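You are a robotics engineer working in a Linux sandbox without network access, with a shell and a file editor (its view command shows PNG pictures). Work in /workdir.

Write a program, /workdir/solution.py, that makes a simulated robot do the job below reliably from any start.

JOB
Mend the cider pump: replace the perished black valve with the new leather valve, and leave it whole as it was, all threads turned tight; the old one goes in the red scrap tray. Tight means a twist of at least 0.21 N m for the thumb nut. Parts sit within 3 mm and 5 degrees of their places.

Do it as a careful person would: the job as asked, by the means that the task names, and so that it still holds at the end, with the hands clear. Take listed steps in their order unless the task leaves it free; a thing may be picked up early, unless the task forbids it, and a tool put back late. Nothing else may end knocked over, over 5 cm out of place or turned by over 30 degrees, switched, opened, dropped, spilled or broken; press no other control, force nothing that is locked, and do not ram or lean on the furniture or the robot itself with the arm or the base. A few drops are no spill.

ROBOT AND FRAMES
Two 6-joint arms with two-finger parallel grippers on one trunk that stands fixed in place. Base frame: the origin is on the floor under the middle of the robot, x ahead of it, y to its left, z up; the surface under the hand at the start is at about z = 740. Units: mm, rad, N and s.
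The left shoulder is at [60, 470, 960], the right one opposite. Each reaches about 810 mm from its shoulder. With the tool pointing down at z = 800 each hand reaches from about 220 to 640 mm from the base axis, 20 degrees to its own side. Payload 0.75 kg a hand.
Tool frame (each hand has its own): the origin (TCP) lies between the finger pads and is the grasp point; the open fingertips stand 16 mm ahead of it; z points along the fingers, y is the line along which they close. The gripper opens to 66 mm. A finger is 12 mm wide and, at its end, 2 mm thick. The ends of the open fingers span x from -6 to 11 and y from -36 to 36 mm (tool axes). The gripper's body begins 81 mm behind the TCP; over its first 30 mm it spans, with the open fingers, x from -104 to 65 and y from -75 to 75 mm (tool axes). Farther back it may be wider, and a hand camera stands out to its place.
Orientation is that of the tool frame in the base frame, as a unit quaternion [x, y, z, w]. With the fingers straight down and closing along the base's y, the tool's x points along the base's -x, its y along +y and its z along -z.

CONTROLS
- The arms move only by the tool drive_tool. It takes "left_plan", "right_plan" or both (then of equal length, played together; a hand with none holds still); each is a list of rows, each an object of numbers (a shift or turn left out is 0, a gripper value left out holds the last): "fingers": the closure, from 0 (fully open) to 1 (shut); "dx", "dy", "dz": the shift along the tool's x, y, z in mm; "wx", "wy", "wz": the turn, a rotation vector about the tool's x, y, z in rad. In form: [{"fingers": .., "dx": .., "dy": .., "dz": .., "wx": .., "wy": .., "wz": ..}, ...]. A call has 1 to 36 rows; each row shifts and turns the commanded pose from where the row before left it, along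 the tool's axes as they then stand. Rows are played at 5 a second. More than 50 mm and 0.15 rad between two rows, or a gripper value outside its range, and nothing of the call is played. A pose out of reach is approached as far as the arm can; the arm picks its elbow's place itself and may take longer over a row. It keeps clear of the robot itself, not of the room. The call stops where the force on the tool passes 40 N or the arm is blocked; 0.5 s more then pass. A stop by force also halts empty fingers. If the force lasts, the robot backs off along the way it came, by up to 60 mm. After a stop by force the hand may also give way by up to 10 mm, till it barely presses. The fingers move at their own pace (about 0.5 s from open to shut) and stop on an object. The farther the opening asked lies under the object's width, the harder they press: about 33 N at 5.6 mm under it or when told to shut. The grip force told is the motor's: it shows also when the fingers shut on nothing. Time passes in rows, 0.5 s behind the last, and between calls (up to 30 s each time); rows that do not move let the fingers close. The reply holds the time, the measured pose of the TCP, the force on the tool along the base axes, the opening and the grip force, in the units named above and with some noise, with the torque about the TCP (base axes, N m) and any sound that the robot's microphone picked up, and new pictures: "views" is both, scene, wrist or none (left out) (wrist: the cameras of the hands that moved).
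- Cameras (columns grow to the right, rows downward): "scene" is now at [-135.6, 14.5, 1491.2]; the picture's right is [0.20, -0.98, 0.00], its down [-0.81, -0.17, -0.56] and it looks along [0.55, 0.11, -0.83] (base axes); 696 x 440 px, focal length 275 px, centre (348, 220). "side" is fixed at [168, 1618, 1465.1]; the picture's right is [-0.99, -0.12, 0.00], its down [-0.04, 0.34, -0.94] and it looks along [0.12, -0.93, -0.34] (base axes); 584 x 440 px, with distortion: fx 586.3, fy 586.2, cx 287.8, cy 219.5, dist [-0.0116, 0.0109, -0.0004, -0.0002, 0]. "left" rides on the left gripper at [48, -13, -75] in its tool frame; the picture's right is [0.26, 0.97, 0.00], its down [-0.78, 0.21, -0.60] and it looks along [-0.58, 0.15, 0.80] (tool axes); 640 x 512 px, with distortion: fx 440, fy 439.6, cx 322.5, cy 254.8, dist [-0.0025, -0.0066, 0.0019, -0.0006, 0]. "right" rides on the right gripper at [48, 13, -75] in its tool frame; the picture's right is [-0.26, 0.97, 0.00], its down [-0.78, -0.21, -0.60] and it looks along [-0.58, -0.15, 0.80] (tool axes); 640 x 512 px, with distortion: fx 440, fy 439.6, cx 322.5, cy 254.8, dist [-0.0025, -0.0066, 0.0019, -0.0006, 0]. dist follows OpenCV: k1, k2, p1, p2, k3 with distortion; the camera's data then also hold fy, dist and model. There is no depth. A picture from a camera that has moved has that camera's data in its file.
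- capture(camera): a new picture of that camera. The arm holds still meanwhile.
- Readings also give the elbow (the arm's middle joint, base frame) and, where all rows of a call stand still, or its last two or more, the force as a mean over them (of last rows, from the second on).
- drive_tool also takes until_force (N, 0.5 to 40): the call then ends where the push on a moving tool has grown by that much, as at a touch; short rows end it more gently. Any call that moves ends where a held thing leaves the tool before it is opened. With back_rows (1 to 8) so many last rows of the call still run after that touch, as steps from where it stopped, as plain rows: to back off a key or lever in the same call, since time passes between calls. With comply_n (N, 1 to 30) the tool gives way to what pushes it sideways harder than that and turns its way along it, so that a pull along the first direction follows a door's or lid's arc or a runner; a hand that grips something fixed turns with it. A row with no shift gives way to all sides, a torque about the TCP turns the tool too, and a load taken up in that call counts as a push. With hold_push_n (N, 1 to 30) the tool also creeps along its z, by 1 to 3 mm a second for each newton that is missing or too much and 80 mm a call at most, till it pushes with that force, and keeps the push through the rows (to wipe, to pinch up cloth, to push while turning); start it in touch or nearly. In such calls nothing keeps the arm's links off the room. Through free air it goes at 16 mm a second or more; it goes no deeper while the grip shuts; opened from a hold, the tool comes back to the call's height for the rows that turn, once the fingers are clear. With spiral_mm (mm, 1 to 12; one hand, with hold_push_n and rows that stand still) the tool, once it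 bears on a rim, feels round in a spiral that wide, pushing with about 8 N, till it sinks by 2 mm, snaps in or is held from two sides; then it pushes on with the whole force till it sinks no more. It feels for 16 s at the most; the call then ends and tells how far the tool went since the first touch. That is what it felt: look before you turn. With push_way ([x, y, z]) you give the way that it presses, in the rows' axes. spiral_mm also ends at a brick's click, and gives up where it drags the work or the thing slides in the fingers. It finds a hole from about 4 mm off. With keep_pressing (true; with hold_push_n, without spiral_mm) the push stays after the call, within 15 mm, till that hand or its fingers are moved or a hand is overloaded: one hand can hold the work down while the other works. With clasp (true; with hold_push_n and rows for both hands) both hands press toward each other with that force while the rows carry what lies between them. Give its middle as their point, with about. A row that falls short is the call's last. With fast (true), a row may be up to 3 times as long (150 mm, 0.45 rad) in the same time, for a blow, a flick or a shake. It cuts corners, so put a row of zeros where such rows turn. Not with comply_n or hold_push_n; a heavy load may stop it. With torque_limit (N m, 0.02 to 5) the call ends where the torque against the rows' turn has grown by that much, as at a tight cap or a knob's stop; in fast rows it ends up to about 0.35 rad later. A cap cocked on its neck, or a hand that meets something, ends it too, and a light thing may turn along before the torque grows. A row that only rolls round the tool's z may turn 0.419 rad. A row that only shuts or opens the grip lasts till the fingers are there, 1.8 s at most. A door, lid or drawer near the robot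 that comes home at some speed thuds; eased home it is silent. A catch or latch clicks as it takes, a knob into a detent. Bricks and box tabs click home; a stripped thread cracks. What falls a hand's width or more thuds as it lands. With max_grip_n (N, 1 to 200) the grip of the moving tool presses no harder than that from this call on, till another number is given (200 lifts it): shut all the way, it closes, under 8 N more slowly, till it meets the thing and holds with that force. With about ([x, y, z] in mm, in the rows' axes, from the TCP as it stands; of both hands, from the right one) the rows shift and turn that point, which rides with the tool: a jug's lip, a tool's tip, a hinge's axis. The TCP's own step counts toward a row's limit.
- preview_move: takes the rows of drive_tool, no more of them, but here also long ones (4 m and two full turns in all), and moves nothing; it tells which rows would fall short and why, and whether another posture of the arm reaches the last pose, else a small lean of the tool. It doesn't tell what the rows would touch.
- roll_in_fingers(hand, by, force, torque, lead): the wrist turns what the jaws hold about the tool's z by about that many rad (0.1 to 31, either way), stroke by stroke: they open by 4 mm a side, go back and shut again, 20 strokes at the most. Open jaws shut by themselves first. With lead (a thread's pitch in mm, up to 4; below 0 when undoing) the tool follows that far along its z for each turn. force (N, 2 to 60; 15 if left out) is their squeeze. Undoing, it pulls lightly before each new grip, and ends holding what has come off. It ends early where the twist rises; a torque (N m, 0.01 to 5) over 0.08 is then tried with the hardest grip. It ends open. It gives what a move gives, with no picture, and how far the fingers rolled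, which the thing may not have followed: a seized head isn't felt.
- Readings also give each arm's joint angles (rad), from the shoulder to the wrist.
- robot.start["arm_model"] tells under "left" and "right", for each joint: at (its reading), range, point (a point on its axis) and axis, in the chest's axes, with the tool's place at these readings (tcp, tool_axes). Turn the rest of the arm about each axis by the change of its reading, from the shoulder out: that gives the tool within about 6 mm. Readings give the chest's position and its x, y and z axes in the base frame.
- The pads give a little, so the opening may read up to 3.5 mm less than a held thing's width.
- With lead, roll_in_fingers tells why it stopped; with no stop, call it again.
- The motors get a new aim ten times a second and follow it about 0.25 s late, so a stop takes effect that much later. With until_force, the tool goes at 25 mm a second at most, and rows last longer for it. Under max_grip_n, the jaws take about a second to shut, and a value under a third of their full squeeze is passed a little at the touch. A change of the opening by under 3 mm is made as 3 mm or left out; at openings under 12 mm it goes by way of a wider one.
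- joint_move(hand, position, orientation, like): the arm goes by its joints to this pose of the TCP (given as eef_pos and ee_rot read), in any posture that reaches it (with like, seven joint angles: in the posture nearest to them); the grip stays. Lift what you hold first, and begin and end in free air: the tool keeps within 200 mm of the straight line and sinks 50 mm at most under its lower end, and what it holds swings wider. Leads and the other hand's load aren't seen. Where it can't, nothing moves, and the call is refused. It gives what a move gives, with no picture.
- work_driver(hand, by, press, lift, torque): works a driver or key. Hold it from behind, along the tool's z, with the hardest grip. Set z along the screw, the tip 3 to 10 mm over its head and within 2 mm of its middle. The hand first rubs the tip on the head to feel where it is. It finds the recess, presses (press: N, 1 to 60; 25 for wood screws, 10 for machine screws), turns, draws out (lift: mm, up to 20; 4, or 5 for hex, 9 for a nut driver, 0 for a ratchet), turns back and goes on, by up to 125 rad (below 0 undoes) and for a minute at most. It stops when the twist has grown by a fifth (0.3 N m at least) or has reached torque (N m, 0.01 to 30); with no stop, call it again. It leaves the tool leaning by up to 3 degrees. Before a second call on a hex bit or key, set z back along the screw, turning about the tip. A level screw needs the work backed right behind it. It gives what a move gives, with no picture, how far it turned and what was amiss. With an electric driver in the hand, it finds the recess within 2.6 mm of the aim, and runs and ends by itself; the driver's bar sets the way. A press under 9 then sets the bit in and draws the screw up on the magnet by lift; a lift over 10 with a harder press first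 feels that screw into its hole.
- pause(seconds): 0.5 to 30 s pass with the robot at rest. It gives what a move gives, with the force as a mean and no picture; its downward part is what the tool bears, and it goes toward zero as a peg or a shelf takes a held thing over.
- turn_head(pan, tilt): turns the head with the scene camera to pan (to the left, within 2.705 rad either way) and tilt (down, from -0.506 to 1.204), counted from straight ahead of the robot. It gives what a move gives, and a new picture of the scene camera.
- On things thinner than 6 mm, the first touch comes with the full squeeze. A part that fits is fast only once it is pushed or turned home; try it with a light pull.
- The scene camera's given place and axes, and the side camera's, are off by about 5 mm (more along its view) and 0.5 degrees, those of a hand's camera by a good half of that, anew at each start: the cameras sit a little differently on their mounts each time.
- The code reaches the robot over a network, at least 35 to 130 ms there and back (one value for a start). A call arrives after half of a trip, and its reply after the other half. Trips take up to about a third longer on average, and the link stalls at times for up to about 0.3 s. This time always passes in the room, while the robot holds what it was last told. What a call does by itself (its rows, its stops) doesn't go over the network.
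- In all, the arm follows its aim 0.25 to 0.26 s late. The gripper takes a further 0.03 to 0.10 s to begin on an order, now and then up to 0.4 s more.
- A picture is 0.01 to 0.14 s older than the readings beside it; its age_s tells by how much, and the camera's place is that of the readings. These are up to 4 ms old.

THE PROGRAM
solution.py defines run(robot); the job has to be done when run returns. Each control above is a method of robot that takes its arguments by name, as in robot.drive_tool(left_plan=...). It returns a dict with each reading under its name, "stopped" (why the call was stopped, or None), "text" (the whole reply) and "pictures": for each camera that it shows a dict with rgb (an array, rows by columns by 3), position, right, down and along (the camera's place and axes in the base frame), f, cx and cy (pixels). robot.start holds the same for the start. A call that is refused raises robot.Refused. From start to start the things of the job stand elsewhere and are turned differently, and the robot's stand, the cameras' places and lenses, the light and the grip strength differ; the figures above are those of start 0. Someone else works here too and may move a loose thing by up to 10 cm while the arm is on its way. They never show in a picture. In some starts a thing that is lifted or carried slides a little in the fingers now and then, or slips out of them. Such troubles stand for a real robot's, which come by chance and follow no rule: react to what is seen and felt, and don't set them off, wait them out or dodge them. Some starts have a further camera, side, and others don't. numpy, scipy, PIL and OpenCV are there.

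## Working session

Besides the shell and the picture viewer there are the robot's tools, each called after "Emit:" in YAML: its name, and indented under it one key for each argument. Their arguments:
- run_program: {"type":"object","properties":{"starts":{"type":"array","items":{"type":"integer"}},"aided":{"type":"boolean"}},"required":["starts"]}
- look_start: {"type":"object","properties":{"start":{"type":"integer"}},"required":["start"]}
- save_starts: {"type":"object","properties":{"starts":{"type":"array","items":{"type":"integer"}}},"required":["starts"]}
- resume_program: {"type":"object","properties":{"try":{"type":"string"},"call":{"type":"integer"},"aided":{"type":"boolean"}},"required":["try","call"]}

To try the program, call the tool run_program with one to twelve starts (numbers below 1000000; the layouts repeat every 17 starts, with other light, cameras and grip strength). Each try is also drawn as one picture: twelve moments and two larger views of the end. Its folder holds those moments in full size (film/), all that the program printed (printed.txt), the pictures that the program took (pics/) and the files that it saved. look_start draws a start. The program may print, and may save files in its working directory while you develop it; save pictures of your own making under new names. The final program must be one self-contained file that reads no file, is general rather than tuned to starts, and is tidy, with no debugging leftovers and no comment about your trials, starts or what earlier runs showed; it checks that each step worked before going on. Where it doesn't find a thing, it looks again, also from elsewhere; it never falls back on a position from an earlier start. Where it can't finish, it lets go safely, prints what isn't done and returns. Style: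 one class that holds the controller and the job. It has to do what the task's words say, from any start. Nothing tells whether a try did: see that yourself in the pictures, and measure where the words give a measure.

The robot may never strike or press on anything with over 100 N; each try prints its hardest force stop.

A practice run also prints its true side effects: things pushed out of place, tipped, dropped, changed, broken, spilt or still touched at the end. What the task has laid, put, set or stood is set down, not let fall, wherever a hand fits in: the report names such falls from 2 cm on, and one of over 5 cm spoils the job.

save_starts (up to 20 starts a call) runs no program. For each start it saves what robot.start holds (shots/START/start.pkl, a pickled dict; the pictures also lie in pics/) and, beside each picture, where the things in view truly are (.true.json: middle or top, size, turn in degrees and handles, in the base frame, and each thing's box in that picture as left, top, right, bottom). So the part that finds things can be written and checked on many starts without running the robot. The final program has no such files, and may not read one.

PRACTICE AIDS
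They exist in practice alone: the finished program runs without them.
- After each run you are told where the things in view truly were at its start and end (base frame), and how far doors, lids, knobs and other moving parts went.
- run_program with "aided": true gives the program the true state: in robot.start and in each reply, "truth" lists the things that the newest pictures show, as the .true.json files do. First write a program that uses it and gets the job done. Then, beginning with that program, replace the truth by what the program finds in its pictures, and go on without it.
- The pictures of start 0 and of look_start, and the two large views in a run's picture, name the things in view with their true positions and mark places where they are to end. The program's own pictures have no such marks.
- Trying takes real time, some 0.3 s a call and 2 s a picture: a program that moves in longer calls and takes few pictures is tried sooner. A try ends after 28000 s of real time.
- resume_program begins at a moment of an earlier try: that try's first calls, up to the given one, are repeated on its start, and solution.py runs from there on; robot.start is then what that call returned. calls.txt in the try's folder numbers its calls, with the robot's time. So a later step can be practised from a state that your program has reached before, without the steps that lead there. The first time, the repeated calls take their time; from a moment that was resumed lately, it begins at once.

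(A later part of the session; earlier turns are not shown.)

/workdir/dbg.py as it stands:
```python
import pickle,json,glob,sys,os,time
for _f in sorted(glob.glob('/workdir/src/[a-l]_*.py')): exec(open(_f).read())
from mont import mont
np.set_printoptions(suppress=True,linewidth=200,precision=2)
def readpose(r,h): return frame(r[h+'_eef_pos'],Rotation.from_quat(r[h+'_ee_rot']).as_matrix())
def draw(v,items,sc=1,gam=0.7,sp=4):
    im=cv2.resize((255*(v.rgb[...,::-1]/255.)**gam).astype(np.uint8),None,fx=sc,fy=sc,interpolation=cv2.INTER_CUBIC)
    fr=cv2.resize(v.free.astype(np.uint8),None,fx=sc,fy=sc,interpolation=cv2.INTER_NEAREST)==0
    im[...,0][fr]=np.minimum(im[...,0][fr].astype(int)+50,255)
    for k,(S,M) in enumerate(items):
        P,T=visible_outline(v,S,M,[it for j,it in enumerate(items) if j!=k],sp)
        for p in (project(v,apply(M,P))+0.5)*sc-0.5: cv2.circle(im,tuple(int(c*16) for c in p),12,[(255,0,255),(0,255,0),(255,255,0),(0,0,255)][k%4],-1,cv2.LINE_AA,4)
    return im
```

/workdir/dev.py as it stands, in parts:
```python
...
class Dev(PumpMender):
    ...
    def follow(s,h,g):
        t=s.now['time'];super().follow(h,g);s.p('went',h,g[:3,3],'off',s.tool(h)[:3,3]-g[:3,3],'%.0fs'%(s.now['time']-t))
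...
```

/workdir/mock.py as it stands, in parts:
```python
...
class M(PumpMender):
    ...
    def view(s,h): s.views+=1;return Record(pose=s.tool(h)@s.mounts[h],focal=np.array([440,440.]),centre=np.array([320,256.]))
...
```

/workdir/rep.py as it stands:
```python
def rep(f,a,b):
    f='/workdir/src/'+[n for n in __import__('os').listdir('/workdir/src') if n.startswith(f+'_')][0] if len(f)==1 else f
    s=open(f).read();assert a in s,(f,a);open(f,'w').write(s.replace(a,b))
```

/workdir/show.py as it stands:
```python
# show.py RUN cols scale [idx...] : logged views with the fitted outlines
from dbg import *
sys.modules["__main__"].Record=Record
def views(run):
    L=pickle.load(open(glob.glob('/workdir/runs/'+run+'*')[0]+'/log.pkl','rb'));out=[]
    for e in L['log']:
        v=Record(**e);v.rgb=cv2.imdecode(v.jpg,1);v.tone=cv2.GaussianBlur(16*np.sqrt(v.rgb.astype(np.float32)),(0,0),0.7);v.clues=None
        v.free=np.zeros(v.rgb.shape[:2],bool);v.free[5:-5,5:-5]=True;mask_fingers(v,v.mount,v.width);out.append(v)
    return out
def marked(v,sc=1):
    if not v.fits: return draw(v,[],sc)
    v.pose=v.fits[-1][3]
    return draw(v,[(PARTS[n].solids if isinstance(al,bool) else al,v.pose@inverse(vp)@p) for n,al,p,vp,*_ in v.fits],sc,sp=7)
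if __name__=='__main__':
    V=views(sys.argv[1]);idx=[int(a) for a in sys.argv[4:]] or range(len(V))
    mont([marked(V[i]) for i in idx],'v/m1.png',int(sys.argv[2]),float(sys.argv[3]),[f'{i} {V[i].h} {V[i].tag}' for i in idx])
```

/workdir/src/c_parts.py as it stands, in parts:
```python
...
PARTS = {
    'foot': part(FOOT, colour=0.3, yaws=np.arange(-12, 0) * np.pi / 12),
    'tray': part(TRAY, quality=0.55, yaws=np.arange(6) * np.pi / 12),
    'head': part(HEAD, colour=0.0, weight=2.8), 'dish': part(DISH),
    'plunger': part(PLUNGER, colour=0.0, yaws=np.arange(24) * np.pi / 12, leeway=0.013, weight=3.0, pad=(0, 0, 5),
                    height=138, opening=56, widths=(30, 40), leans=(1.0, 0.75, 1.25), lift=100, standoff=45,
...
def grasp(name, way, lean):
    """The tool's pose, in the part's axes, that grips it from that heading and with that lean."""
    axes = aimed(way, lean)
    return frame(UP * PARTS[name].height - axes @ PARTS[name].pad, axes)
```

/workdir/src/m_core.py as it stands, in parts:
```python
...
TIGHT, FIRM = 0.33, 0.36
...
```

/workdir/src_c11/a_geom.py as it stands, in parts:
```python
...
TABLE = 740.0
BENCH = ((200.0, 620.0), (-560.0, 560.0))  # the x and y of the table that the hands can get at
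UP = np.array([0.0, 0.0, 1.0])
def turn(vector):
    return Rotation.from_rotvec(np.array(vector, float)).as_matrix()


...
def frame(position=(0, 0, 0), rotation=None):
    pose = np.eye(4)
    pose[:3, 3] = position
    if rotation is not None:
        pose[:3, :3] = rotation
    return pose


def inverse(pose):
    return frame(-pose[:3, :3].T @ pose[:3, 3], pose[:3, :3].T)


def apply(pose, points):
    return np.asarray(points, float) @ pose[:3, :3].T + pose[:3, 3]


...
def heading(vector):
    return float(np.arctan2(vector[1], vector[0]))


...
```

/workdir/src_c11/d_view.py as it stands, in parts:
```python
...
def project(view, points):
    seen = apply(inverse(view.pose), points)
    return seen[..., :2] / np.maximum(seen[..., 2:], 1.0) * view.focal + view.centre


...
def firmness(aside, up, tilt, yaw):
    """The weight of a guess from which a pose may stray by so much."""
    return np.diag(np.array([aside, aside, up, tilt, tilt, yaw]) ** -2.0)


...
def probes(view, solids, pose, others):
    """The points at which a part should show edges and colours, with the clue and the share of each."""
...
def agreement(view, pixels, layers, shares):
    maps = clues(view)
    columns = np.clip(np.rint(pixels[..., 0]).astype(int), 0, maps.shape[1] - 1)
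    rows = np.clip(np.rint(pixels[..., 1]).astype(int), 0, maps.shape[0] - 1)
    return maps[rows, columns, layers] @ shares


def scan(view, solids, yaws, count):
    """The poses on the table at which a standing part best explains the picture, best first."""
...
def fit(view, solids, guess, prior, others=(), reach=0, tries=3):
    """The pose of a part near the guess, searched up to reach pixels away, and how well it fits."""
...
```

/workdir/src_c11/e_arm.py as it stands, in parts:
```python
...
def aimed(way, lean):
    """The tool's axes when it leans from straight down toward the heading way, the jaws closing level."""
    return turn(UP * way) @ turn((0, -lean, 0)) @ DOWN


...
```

View /workdir/v/m2.png

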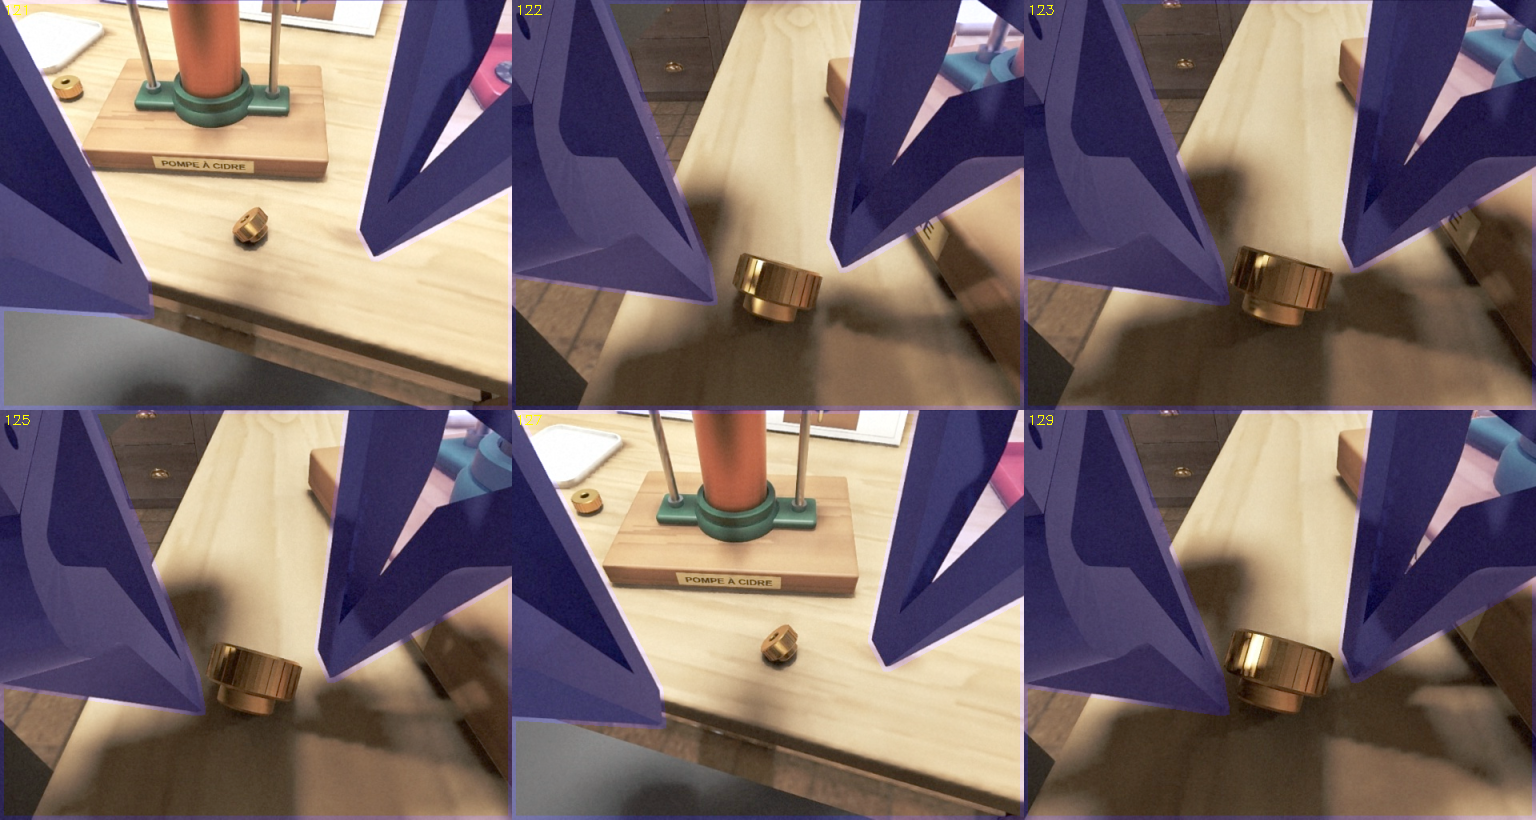

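View /workdir/v/m1.png

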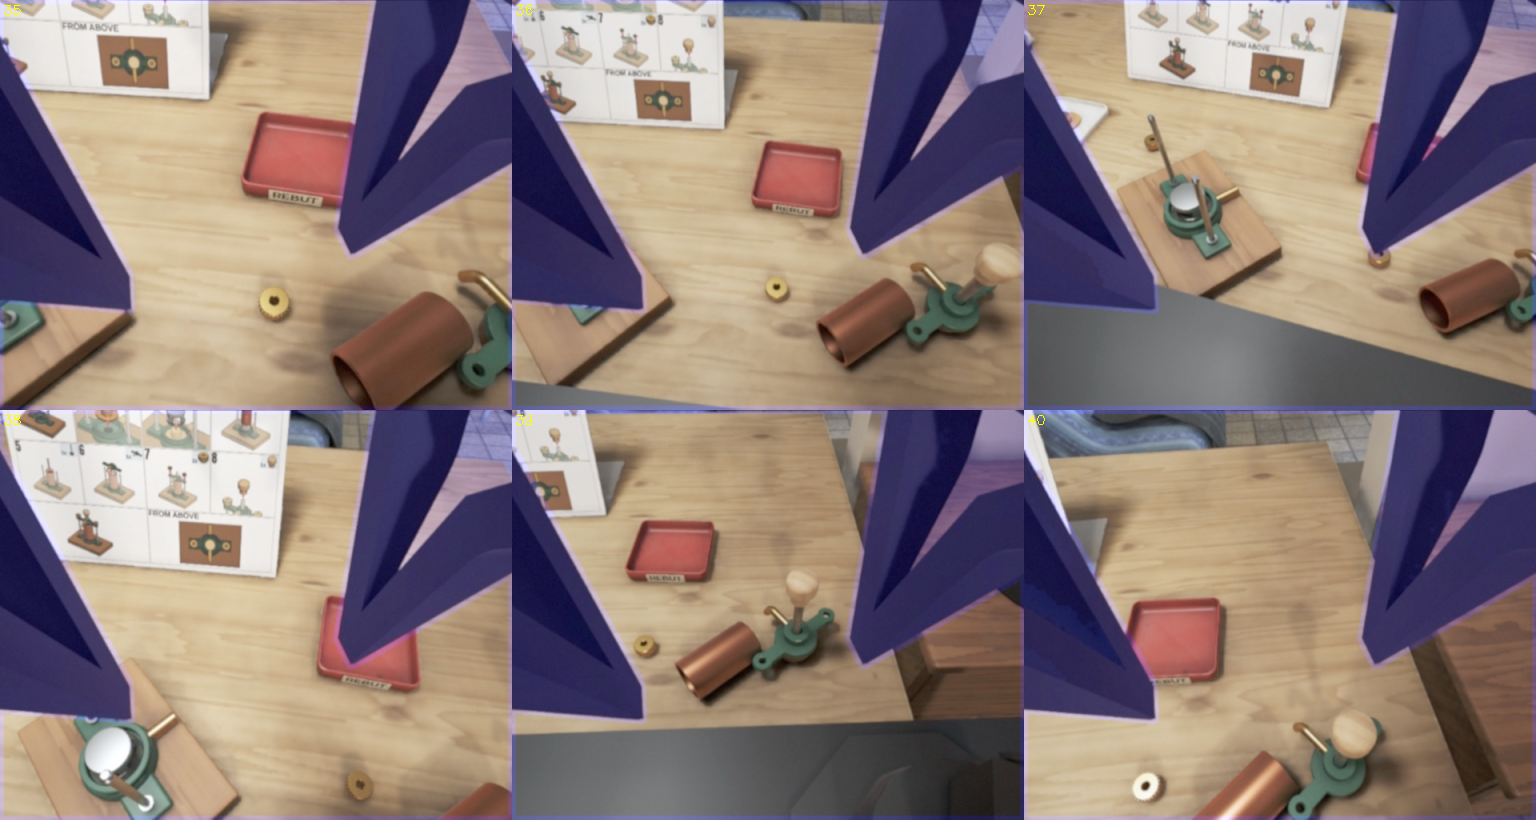

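```bash
cd /workdir
python3 - <<'E'
from rep import rep
rep('a','''def standing(x, y, z, yaw=0.0):''','''def tilt_of(pose):
    return float(np.arccos(np.clip(pose[2, 2], -1, 1)))


def standing(x, y, z, yaw=0.0):''')
rep('c',"yaws=(0.0,), leeway=0.2, weight=0.0, **grip):","yaws=(0.0,), leeway=0.2, weight=0.0, rests=(), **grip):")
rep('c',"quality=quality, colour=colour, yaws=yaws, leeway=leeway, weight=weight, **grip)","quality=quality, colour=colour, yaws=yaws, leeway=leeway, weight=weight, rests=rests, **grip)")
rep('c','''and the part to follow."""''','''and the part to follow.
    After a fall it may lie at one of the tilts in rests, and is then gripped at the height of its waist."""''')
rep('c',"""                standoff=32)""","""                standoff=32, rests=(0.91, np.pi / 2, np.pi), waist=12)""")
rep('c',"""standoff=50, gates=[(15, 7, 1, 'foot')])""","""standoff=50, gates=[(15, 7, 1, 'foot')], rests=(2.37, np.pi), waist=2)""")
rep('c',"""(11, 3.5, -2, 'foot')]),""","""(11, 3.5, -2, 'foot')], rests=(np.pi / 2,), waist=50),""")
rep('c',"""gates=[(18, 8, 1, 'foot')]),""","""gates=[(18, 8, 1, 'foot')], rests=(np.pi / 2, np.pi), waist=18),""")
rep('c','''def grasp(name, way, lean):
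    """The tool's pose, in the part's axes, that grips it from that heading and with that lean."""
    axes = aimed(way, lean)
    return frame(UP * PARTS[name].height - axes @ PARTS[name].pad, axes)
''','''def grasp(name, way, lean, height=None):
    """The tool's pose, in the part's axes, that grips it from that heading and with that lean."""
    axes = aimed(way, lean)
    return frame(UP * (height or PARTS[name].height) - axes @ PARTS[name].pad, axes)


def lying(name, tilt, way=0.0):
    """The pose of a part that lies over the origin, its top tilted toward the heading way."""
    axes = turn(UP * way) @ turn((0, tilt, 0))
    return frame((*(axes[:2, 2] * -PARTS[name].top / 2), -np.min(PARTS[name].skin @ axes[2])), axes)


def fallen_poses(name, count):
    """The ways in which a part may lie after a fall, at so many headings."""
    return [lying(name, tilt, way) @ standing(0, 0, 0, yaw) for tilt in PARTS[name].rests
            for way in np.arange(count if tilt < 3 else 1) * 2 * np.pi / count for yaw in PARTS[name].yaws[::2]]
''')
rep('d','''def scan(view, solids, yaws, count):
    """The poses on the table at which a standing part best explains the picture, best first."""''','''def scan(view, solids, poses, area=BENCH):
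    """The places in an area of the table at which a part in one of the poses best explains the picture, best first."""''')
rep('d','''    for x in np.arange(BENCH[0][0] + pitch / 2, BENCH[0][1] + pitch / 2, pitch):
        for y in np.arange(BENCH[1][0] + pitch / 2, BENCH[1][1] + pitch / 2, pitch):
            depth = apply(inverse(view.pose), (x, y, TABLE))[2]
            beside = np.abs(project(view, (x, y, TABLE)) - view.centre) - view.centre
            if not 60 < depth < 750 or beside.max() * depth / view.focal[0] > pitch / 2:
                continue
            steps = np.linspace(-pitch / 2, pitch / 2, min(41, int(pitch / max(size / 30, depth / 180)) + 2))
            shifts = np.stack(np.meshgrid(steps, steps, [0.0]), -1).reshape(-1, 1, 3)
            for yaw in yaws:
                points, layers, shares = probes(whole, solids, standing(x, y, TABLE, yaw), ())
                score = agreement(view, project(view, points + shifts), layers, shares)
                found.append((score.max(), frame(shifts[score.argmax(), 0]) @ standing(x, y, TABLE, yaw)))
    return [pose for _, pose in sorted(found, key=lambda item: -item[0])[:count]]
''','''    for x, y in product(*[np.arange(low, high, pitch) + min(pitch, high - low) / 2 for low, high in area]):
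        depth = apply(inverse(view.pose), (x, y, TABLE))[2]
        beside = np.abs(project(view, (x, y, TABLE)) - view.centre) - view.centre
        if not 60 < depth < 750 or beside.max() * depth / view.focal[0] > pitch / 2:
            continue
        steps = np.linspace(-pitch / 2, pitch / 2, min(41, int(pitch / max(size / 30, depth / 180)) + 2))
        shifts = np.stack(np.meshgrid(steps, steps, [0.0]), -1).reshape(-1, 1, 3)
        for pose in standing(x, y, TABLE) @ np.array(poses):
            points, layers, shares = probes(whole, solids, pose, ())
            score = agreement(view, project(view, points + shifts), layers, shares)
            found.append((score.max(), frame(shifts[score.argmax(), 0]) @ pose))
    return [pose for _, pose in sorted(found, key=lambda item: -item[0])]
''')
rep('f','''        away, reach = points - pose[:3, 3], girths + 3 * margins
''','''        away, reach = (points - pose[:3, 3]) @ pose[:3, :3], girths + 3 * margins
''')
E
cat > t47.py <<'E'
from show import *
V=views(sys.argv[1]);name=sys.argv[2]
for i in map(int,sys.argv[3:]):
    v=V[i];S=PARTS[name].solids
    others=[(PARTS[n].solids,p) for n,p in v.world.items() if n not in(name,'dish')]
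    t=time.time();up=scan(v,S,[standing(0,0,0,y) for y in PARTS[name].yaws]);t1=time.time()
    G=scan(v,S,fallen_poses(name,6));t2=time.time()
    print(i,'scan %.1f %.1f'%(t1-t,t2-t1),[(o['centre'],o['tilt']) for o in v.truth if 'centre' in o and o['name'][-3:]==name[-3:]])
    for g in up[:2]+G[:6]:
        f=fit(v,S,g,firmness(25,20,.08,.2),others,24)
        print('   %.2f'%tilt_of(g),'q%.2f c%.2f n%d'%(f.quality,f.colour,f.count),apply(f.pose,UP*PARTS[name].top/2),'tilt %.2f way %.2f'%(tilt_of(f.pose),heading(f.pose[:3,2])))
E
export OMP_NUM_THREADS=1; python3 t47.py 042_start33 barrel 35 36 37 & python3 t47.py 042_start25 'second nut' 121 122 > /tmp/o2; wait; cat /tmp/o2
```

```text
35 scan 1.5 8.5 [([290.0, -296.0, 767.0], 90)]
   0.00 q0.16 c0.34 n130 [ 287.14 -320.1   793.51] tilt 0.08 way 1.83
   0.00 q0.25 c0.63 n144 [ 289.56 -300.58  781.09] tilt 0.07 way -1.00
   1.57 q0.77 c0.69 n118 [ 293.63 -301.9   764.46] tilt 1.59 way 2.23
   1.57 q0.77 c0.69 n106 [ 293.35 -301.62  764.82] tilt 1.54 way -0.91
   1.57 q0.40 c0.42 n82 [ 281.01 -314.39  786.71] tilt 1.28 way -0.92
   1.57 q0.45 c0.61 n116 [ 299.87 -310.68  771.87] tilt 1.52 way -0.95
   1.57 q0.19 c0.59 n105 [ 255.53 -320.83  765.03] tilt 1.66 way 1.10
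   1.57 q0.22 c0.56 n64 [ 278.05 -305.26  754.55] tilt 1.59 way 0.99
36 scan 1.2 6.0 [([290.0, -296.0, 767.0], 90)]
   0.00 q0.38 c0.64 n112 [ 275.69 -289.67  779.91] tilt 0.06 way -2.77
   0.00 q0.39 c0.59 n115 [ 281.8  -298.5   792.25] tilt 0.11 way -1.52
   1.57 q0.85 c0.63 n92 [ 292.96 -301.31  763.89] tilt 1.54 way -0.92
   1.57 q0.83 c0.63 n114 [ 293.75 -301.83  762.41] tilt 1.60 way 2.22
   1.57 q0.84 c0.63 n92 [ 292.93 -301.29  763.98] tilt 1.54 way -0.92
   1.57 q0.82 c0.63 n114 [ 293.71 -301.82  762.54] tilt 1.60 way 2.22
   1.57 q0.85 c0.63 n92 [ 293.   -301.34  763.77] tilt 1.54 way -0.92
   1.57 q0.82 c0.63 n114 [ 293.77 -301.85  762.32] tilt 1.60 way 2.22
37 scan 1.3 6.0 [([290.0, -296.0, 767.0], 90)]
   0.00 q0.38 c0.42 n102 [ 279.33 -297.28  783.58] tilt 0.07 way -1.70
   0.00 q0.38 c0.42 n101 [ 279.63 -297.39  783.27] tilt 0.07 way -1.64
   1.57 q0.82 c0.47 n101 [ 294.93 -303.35  763.46] tilt 1.58 way 2.22
   1.57 q0.88 c0.47 n83 [ 294.05 -302.56  764.2 ] tilt 1.53 way -0.92
   1.57 q0.91 c0.48 n83 [ 294.91 -303.33  762.86] tilt 1.53 way -0.92
   1.57 q0.81 c0.47 n101 [ 295.13 -303.48  763.13] tilt 1.59 way 2.22
   1.57 q0.88 c0.47 n83 [ 293.67 -302.24  764.82] tilt 1.54 way -0.92
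   1.57 q0.81 c0.47 n101 [ 294.78 -303.23  763.66] tilt 1.58 way 2.22
121 scan 2.2 21.7 [([414.0, 237.0, 749.0], 0), ([290.0, -15.0, 752.0], 52)]
   0.00 q0.91 c0.70 n43 [413.34 239.49 749.54] tilt 0.02 way 0.89
   0.00 q0.73 c0.51 n53 [294.21  -9.32 738.05] tilt 0.02 way 2.90
   0.91 q0.60 c0.67 n34 [396.85 222.02 762.07] tilt 0.93 way 0.95
   3.14 q0.49 c0.07 n26 [423.68 253.93 756.22] tilt 3.14 way -0.61
   0.91 q0.72 c0.63 n36 [402.89 230.45 757.72] tilt 0.92 way -2.08
   0.91 q0.97 c0.70 n70 [293.34 -11.57 752.25] tilt 0.90 way 1.26
   1.57 q0.63 c0.72 n39 [408.14 229.41 755.04] tilt 1.54 way 2.06
   1.57 q0.89 c0.42 n23 [414.24 242.45 749.92] tilt 1.59 way -2.17
122 scan 1.3 12.9 [([414.0, 237.0, 749.0], 0), ([290.0, -15.0, 752.0], 52)]
   0.00 q0.56 c0.49 n108 [292.49  -3.36 744.61] tilt 0.06 way -0.00
   0.00 q0.49 c0.15 n37 [364.02   3.01 746.97] tilt 0.04 way -0.57
   0.91 q0.86 c0.63 n143 [291.84  -7.6  747.79] tilt 0.91 way 1.26
   3.14 q0.57 c0.49 n142 [290.85  -7.89 743.65] tilt 3.09 way -2.12
   1.57 q0.47 c0.60 n147 [290.35  -7.39 752.79] tilt 1.49 way 0.03
   1.57 q0.46 c0.45 n151 [295.81 -11.63 761.09] tilt 1.60 way 3.03
   0.91 q0.52 c0.45 n144 [292.2  -16.32 749.3 ] tilt 0.98 way 3.06
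   0.91 q0.45 c0.57 n136 [293.55  -5.56 745.16] tilt 0.85 way 2.19
```

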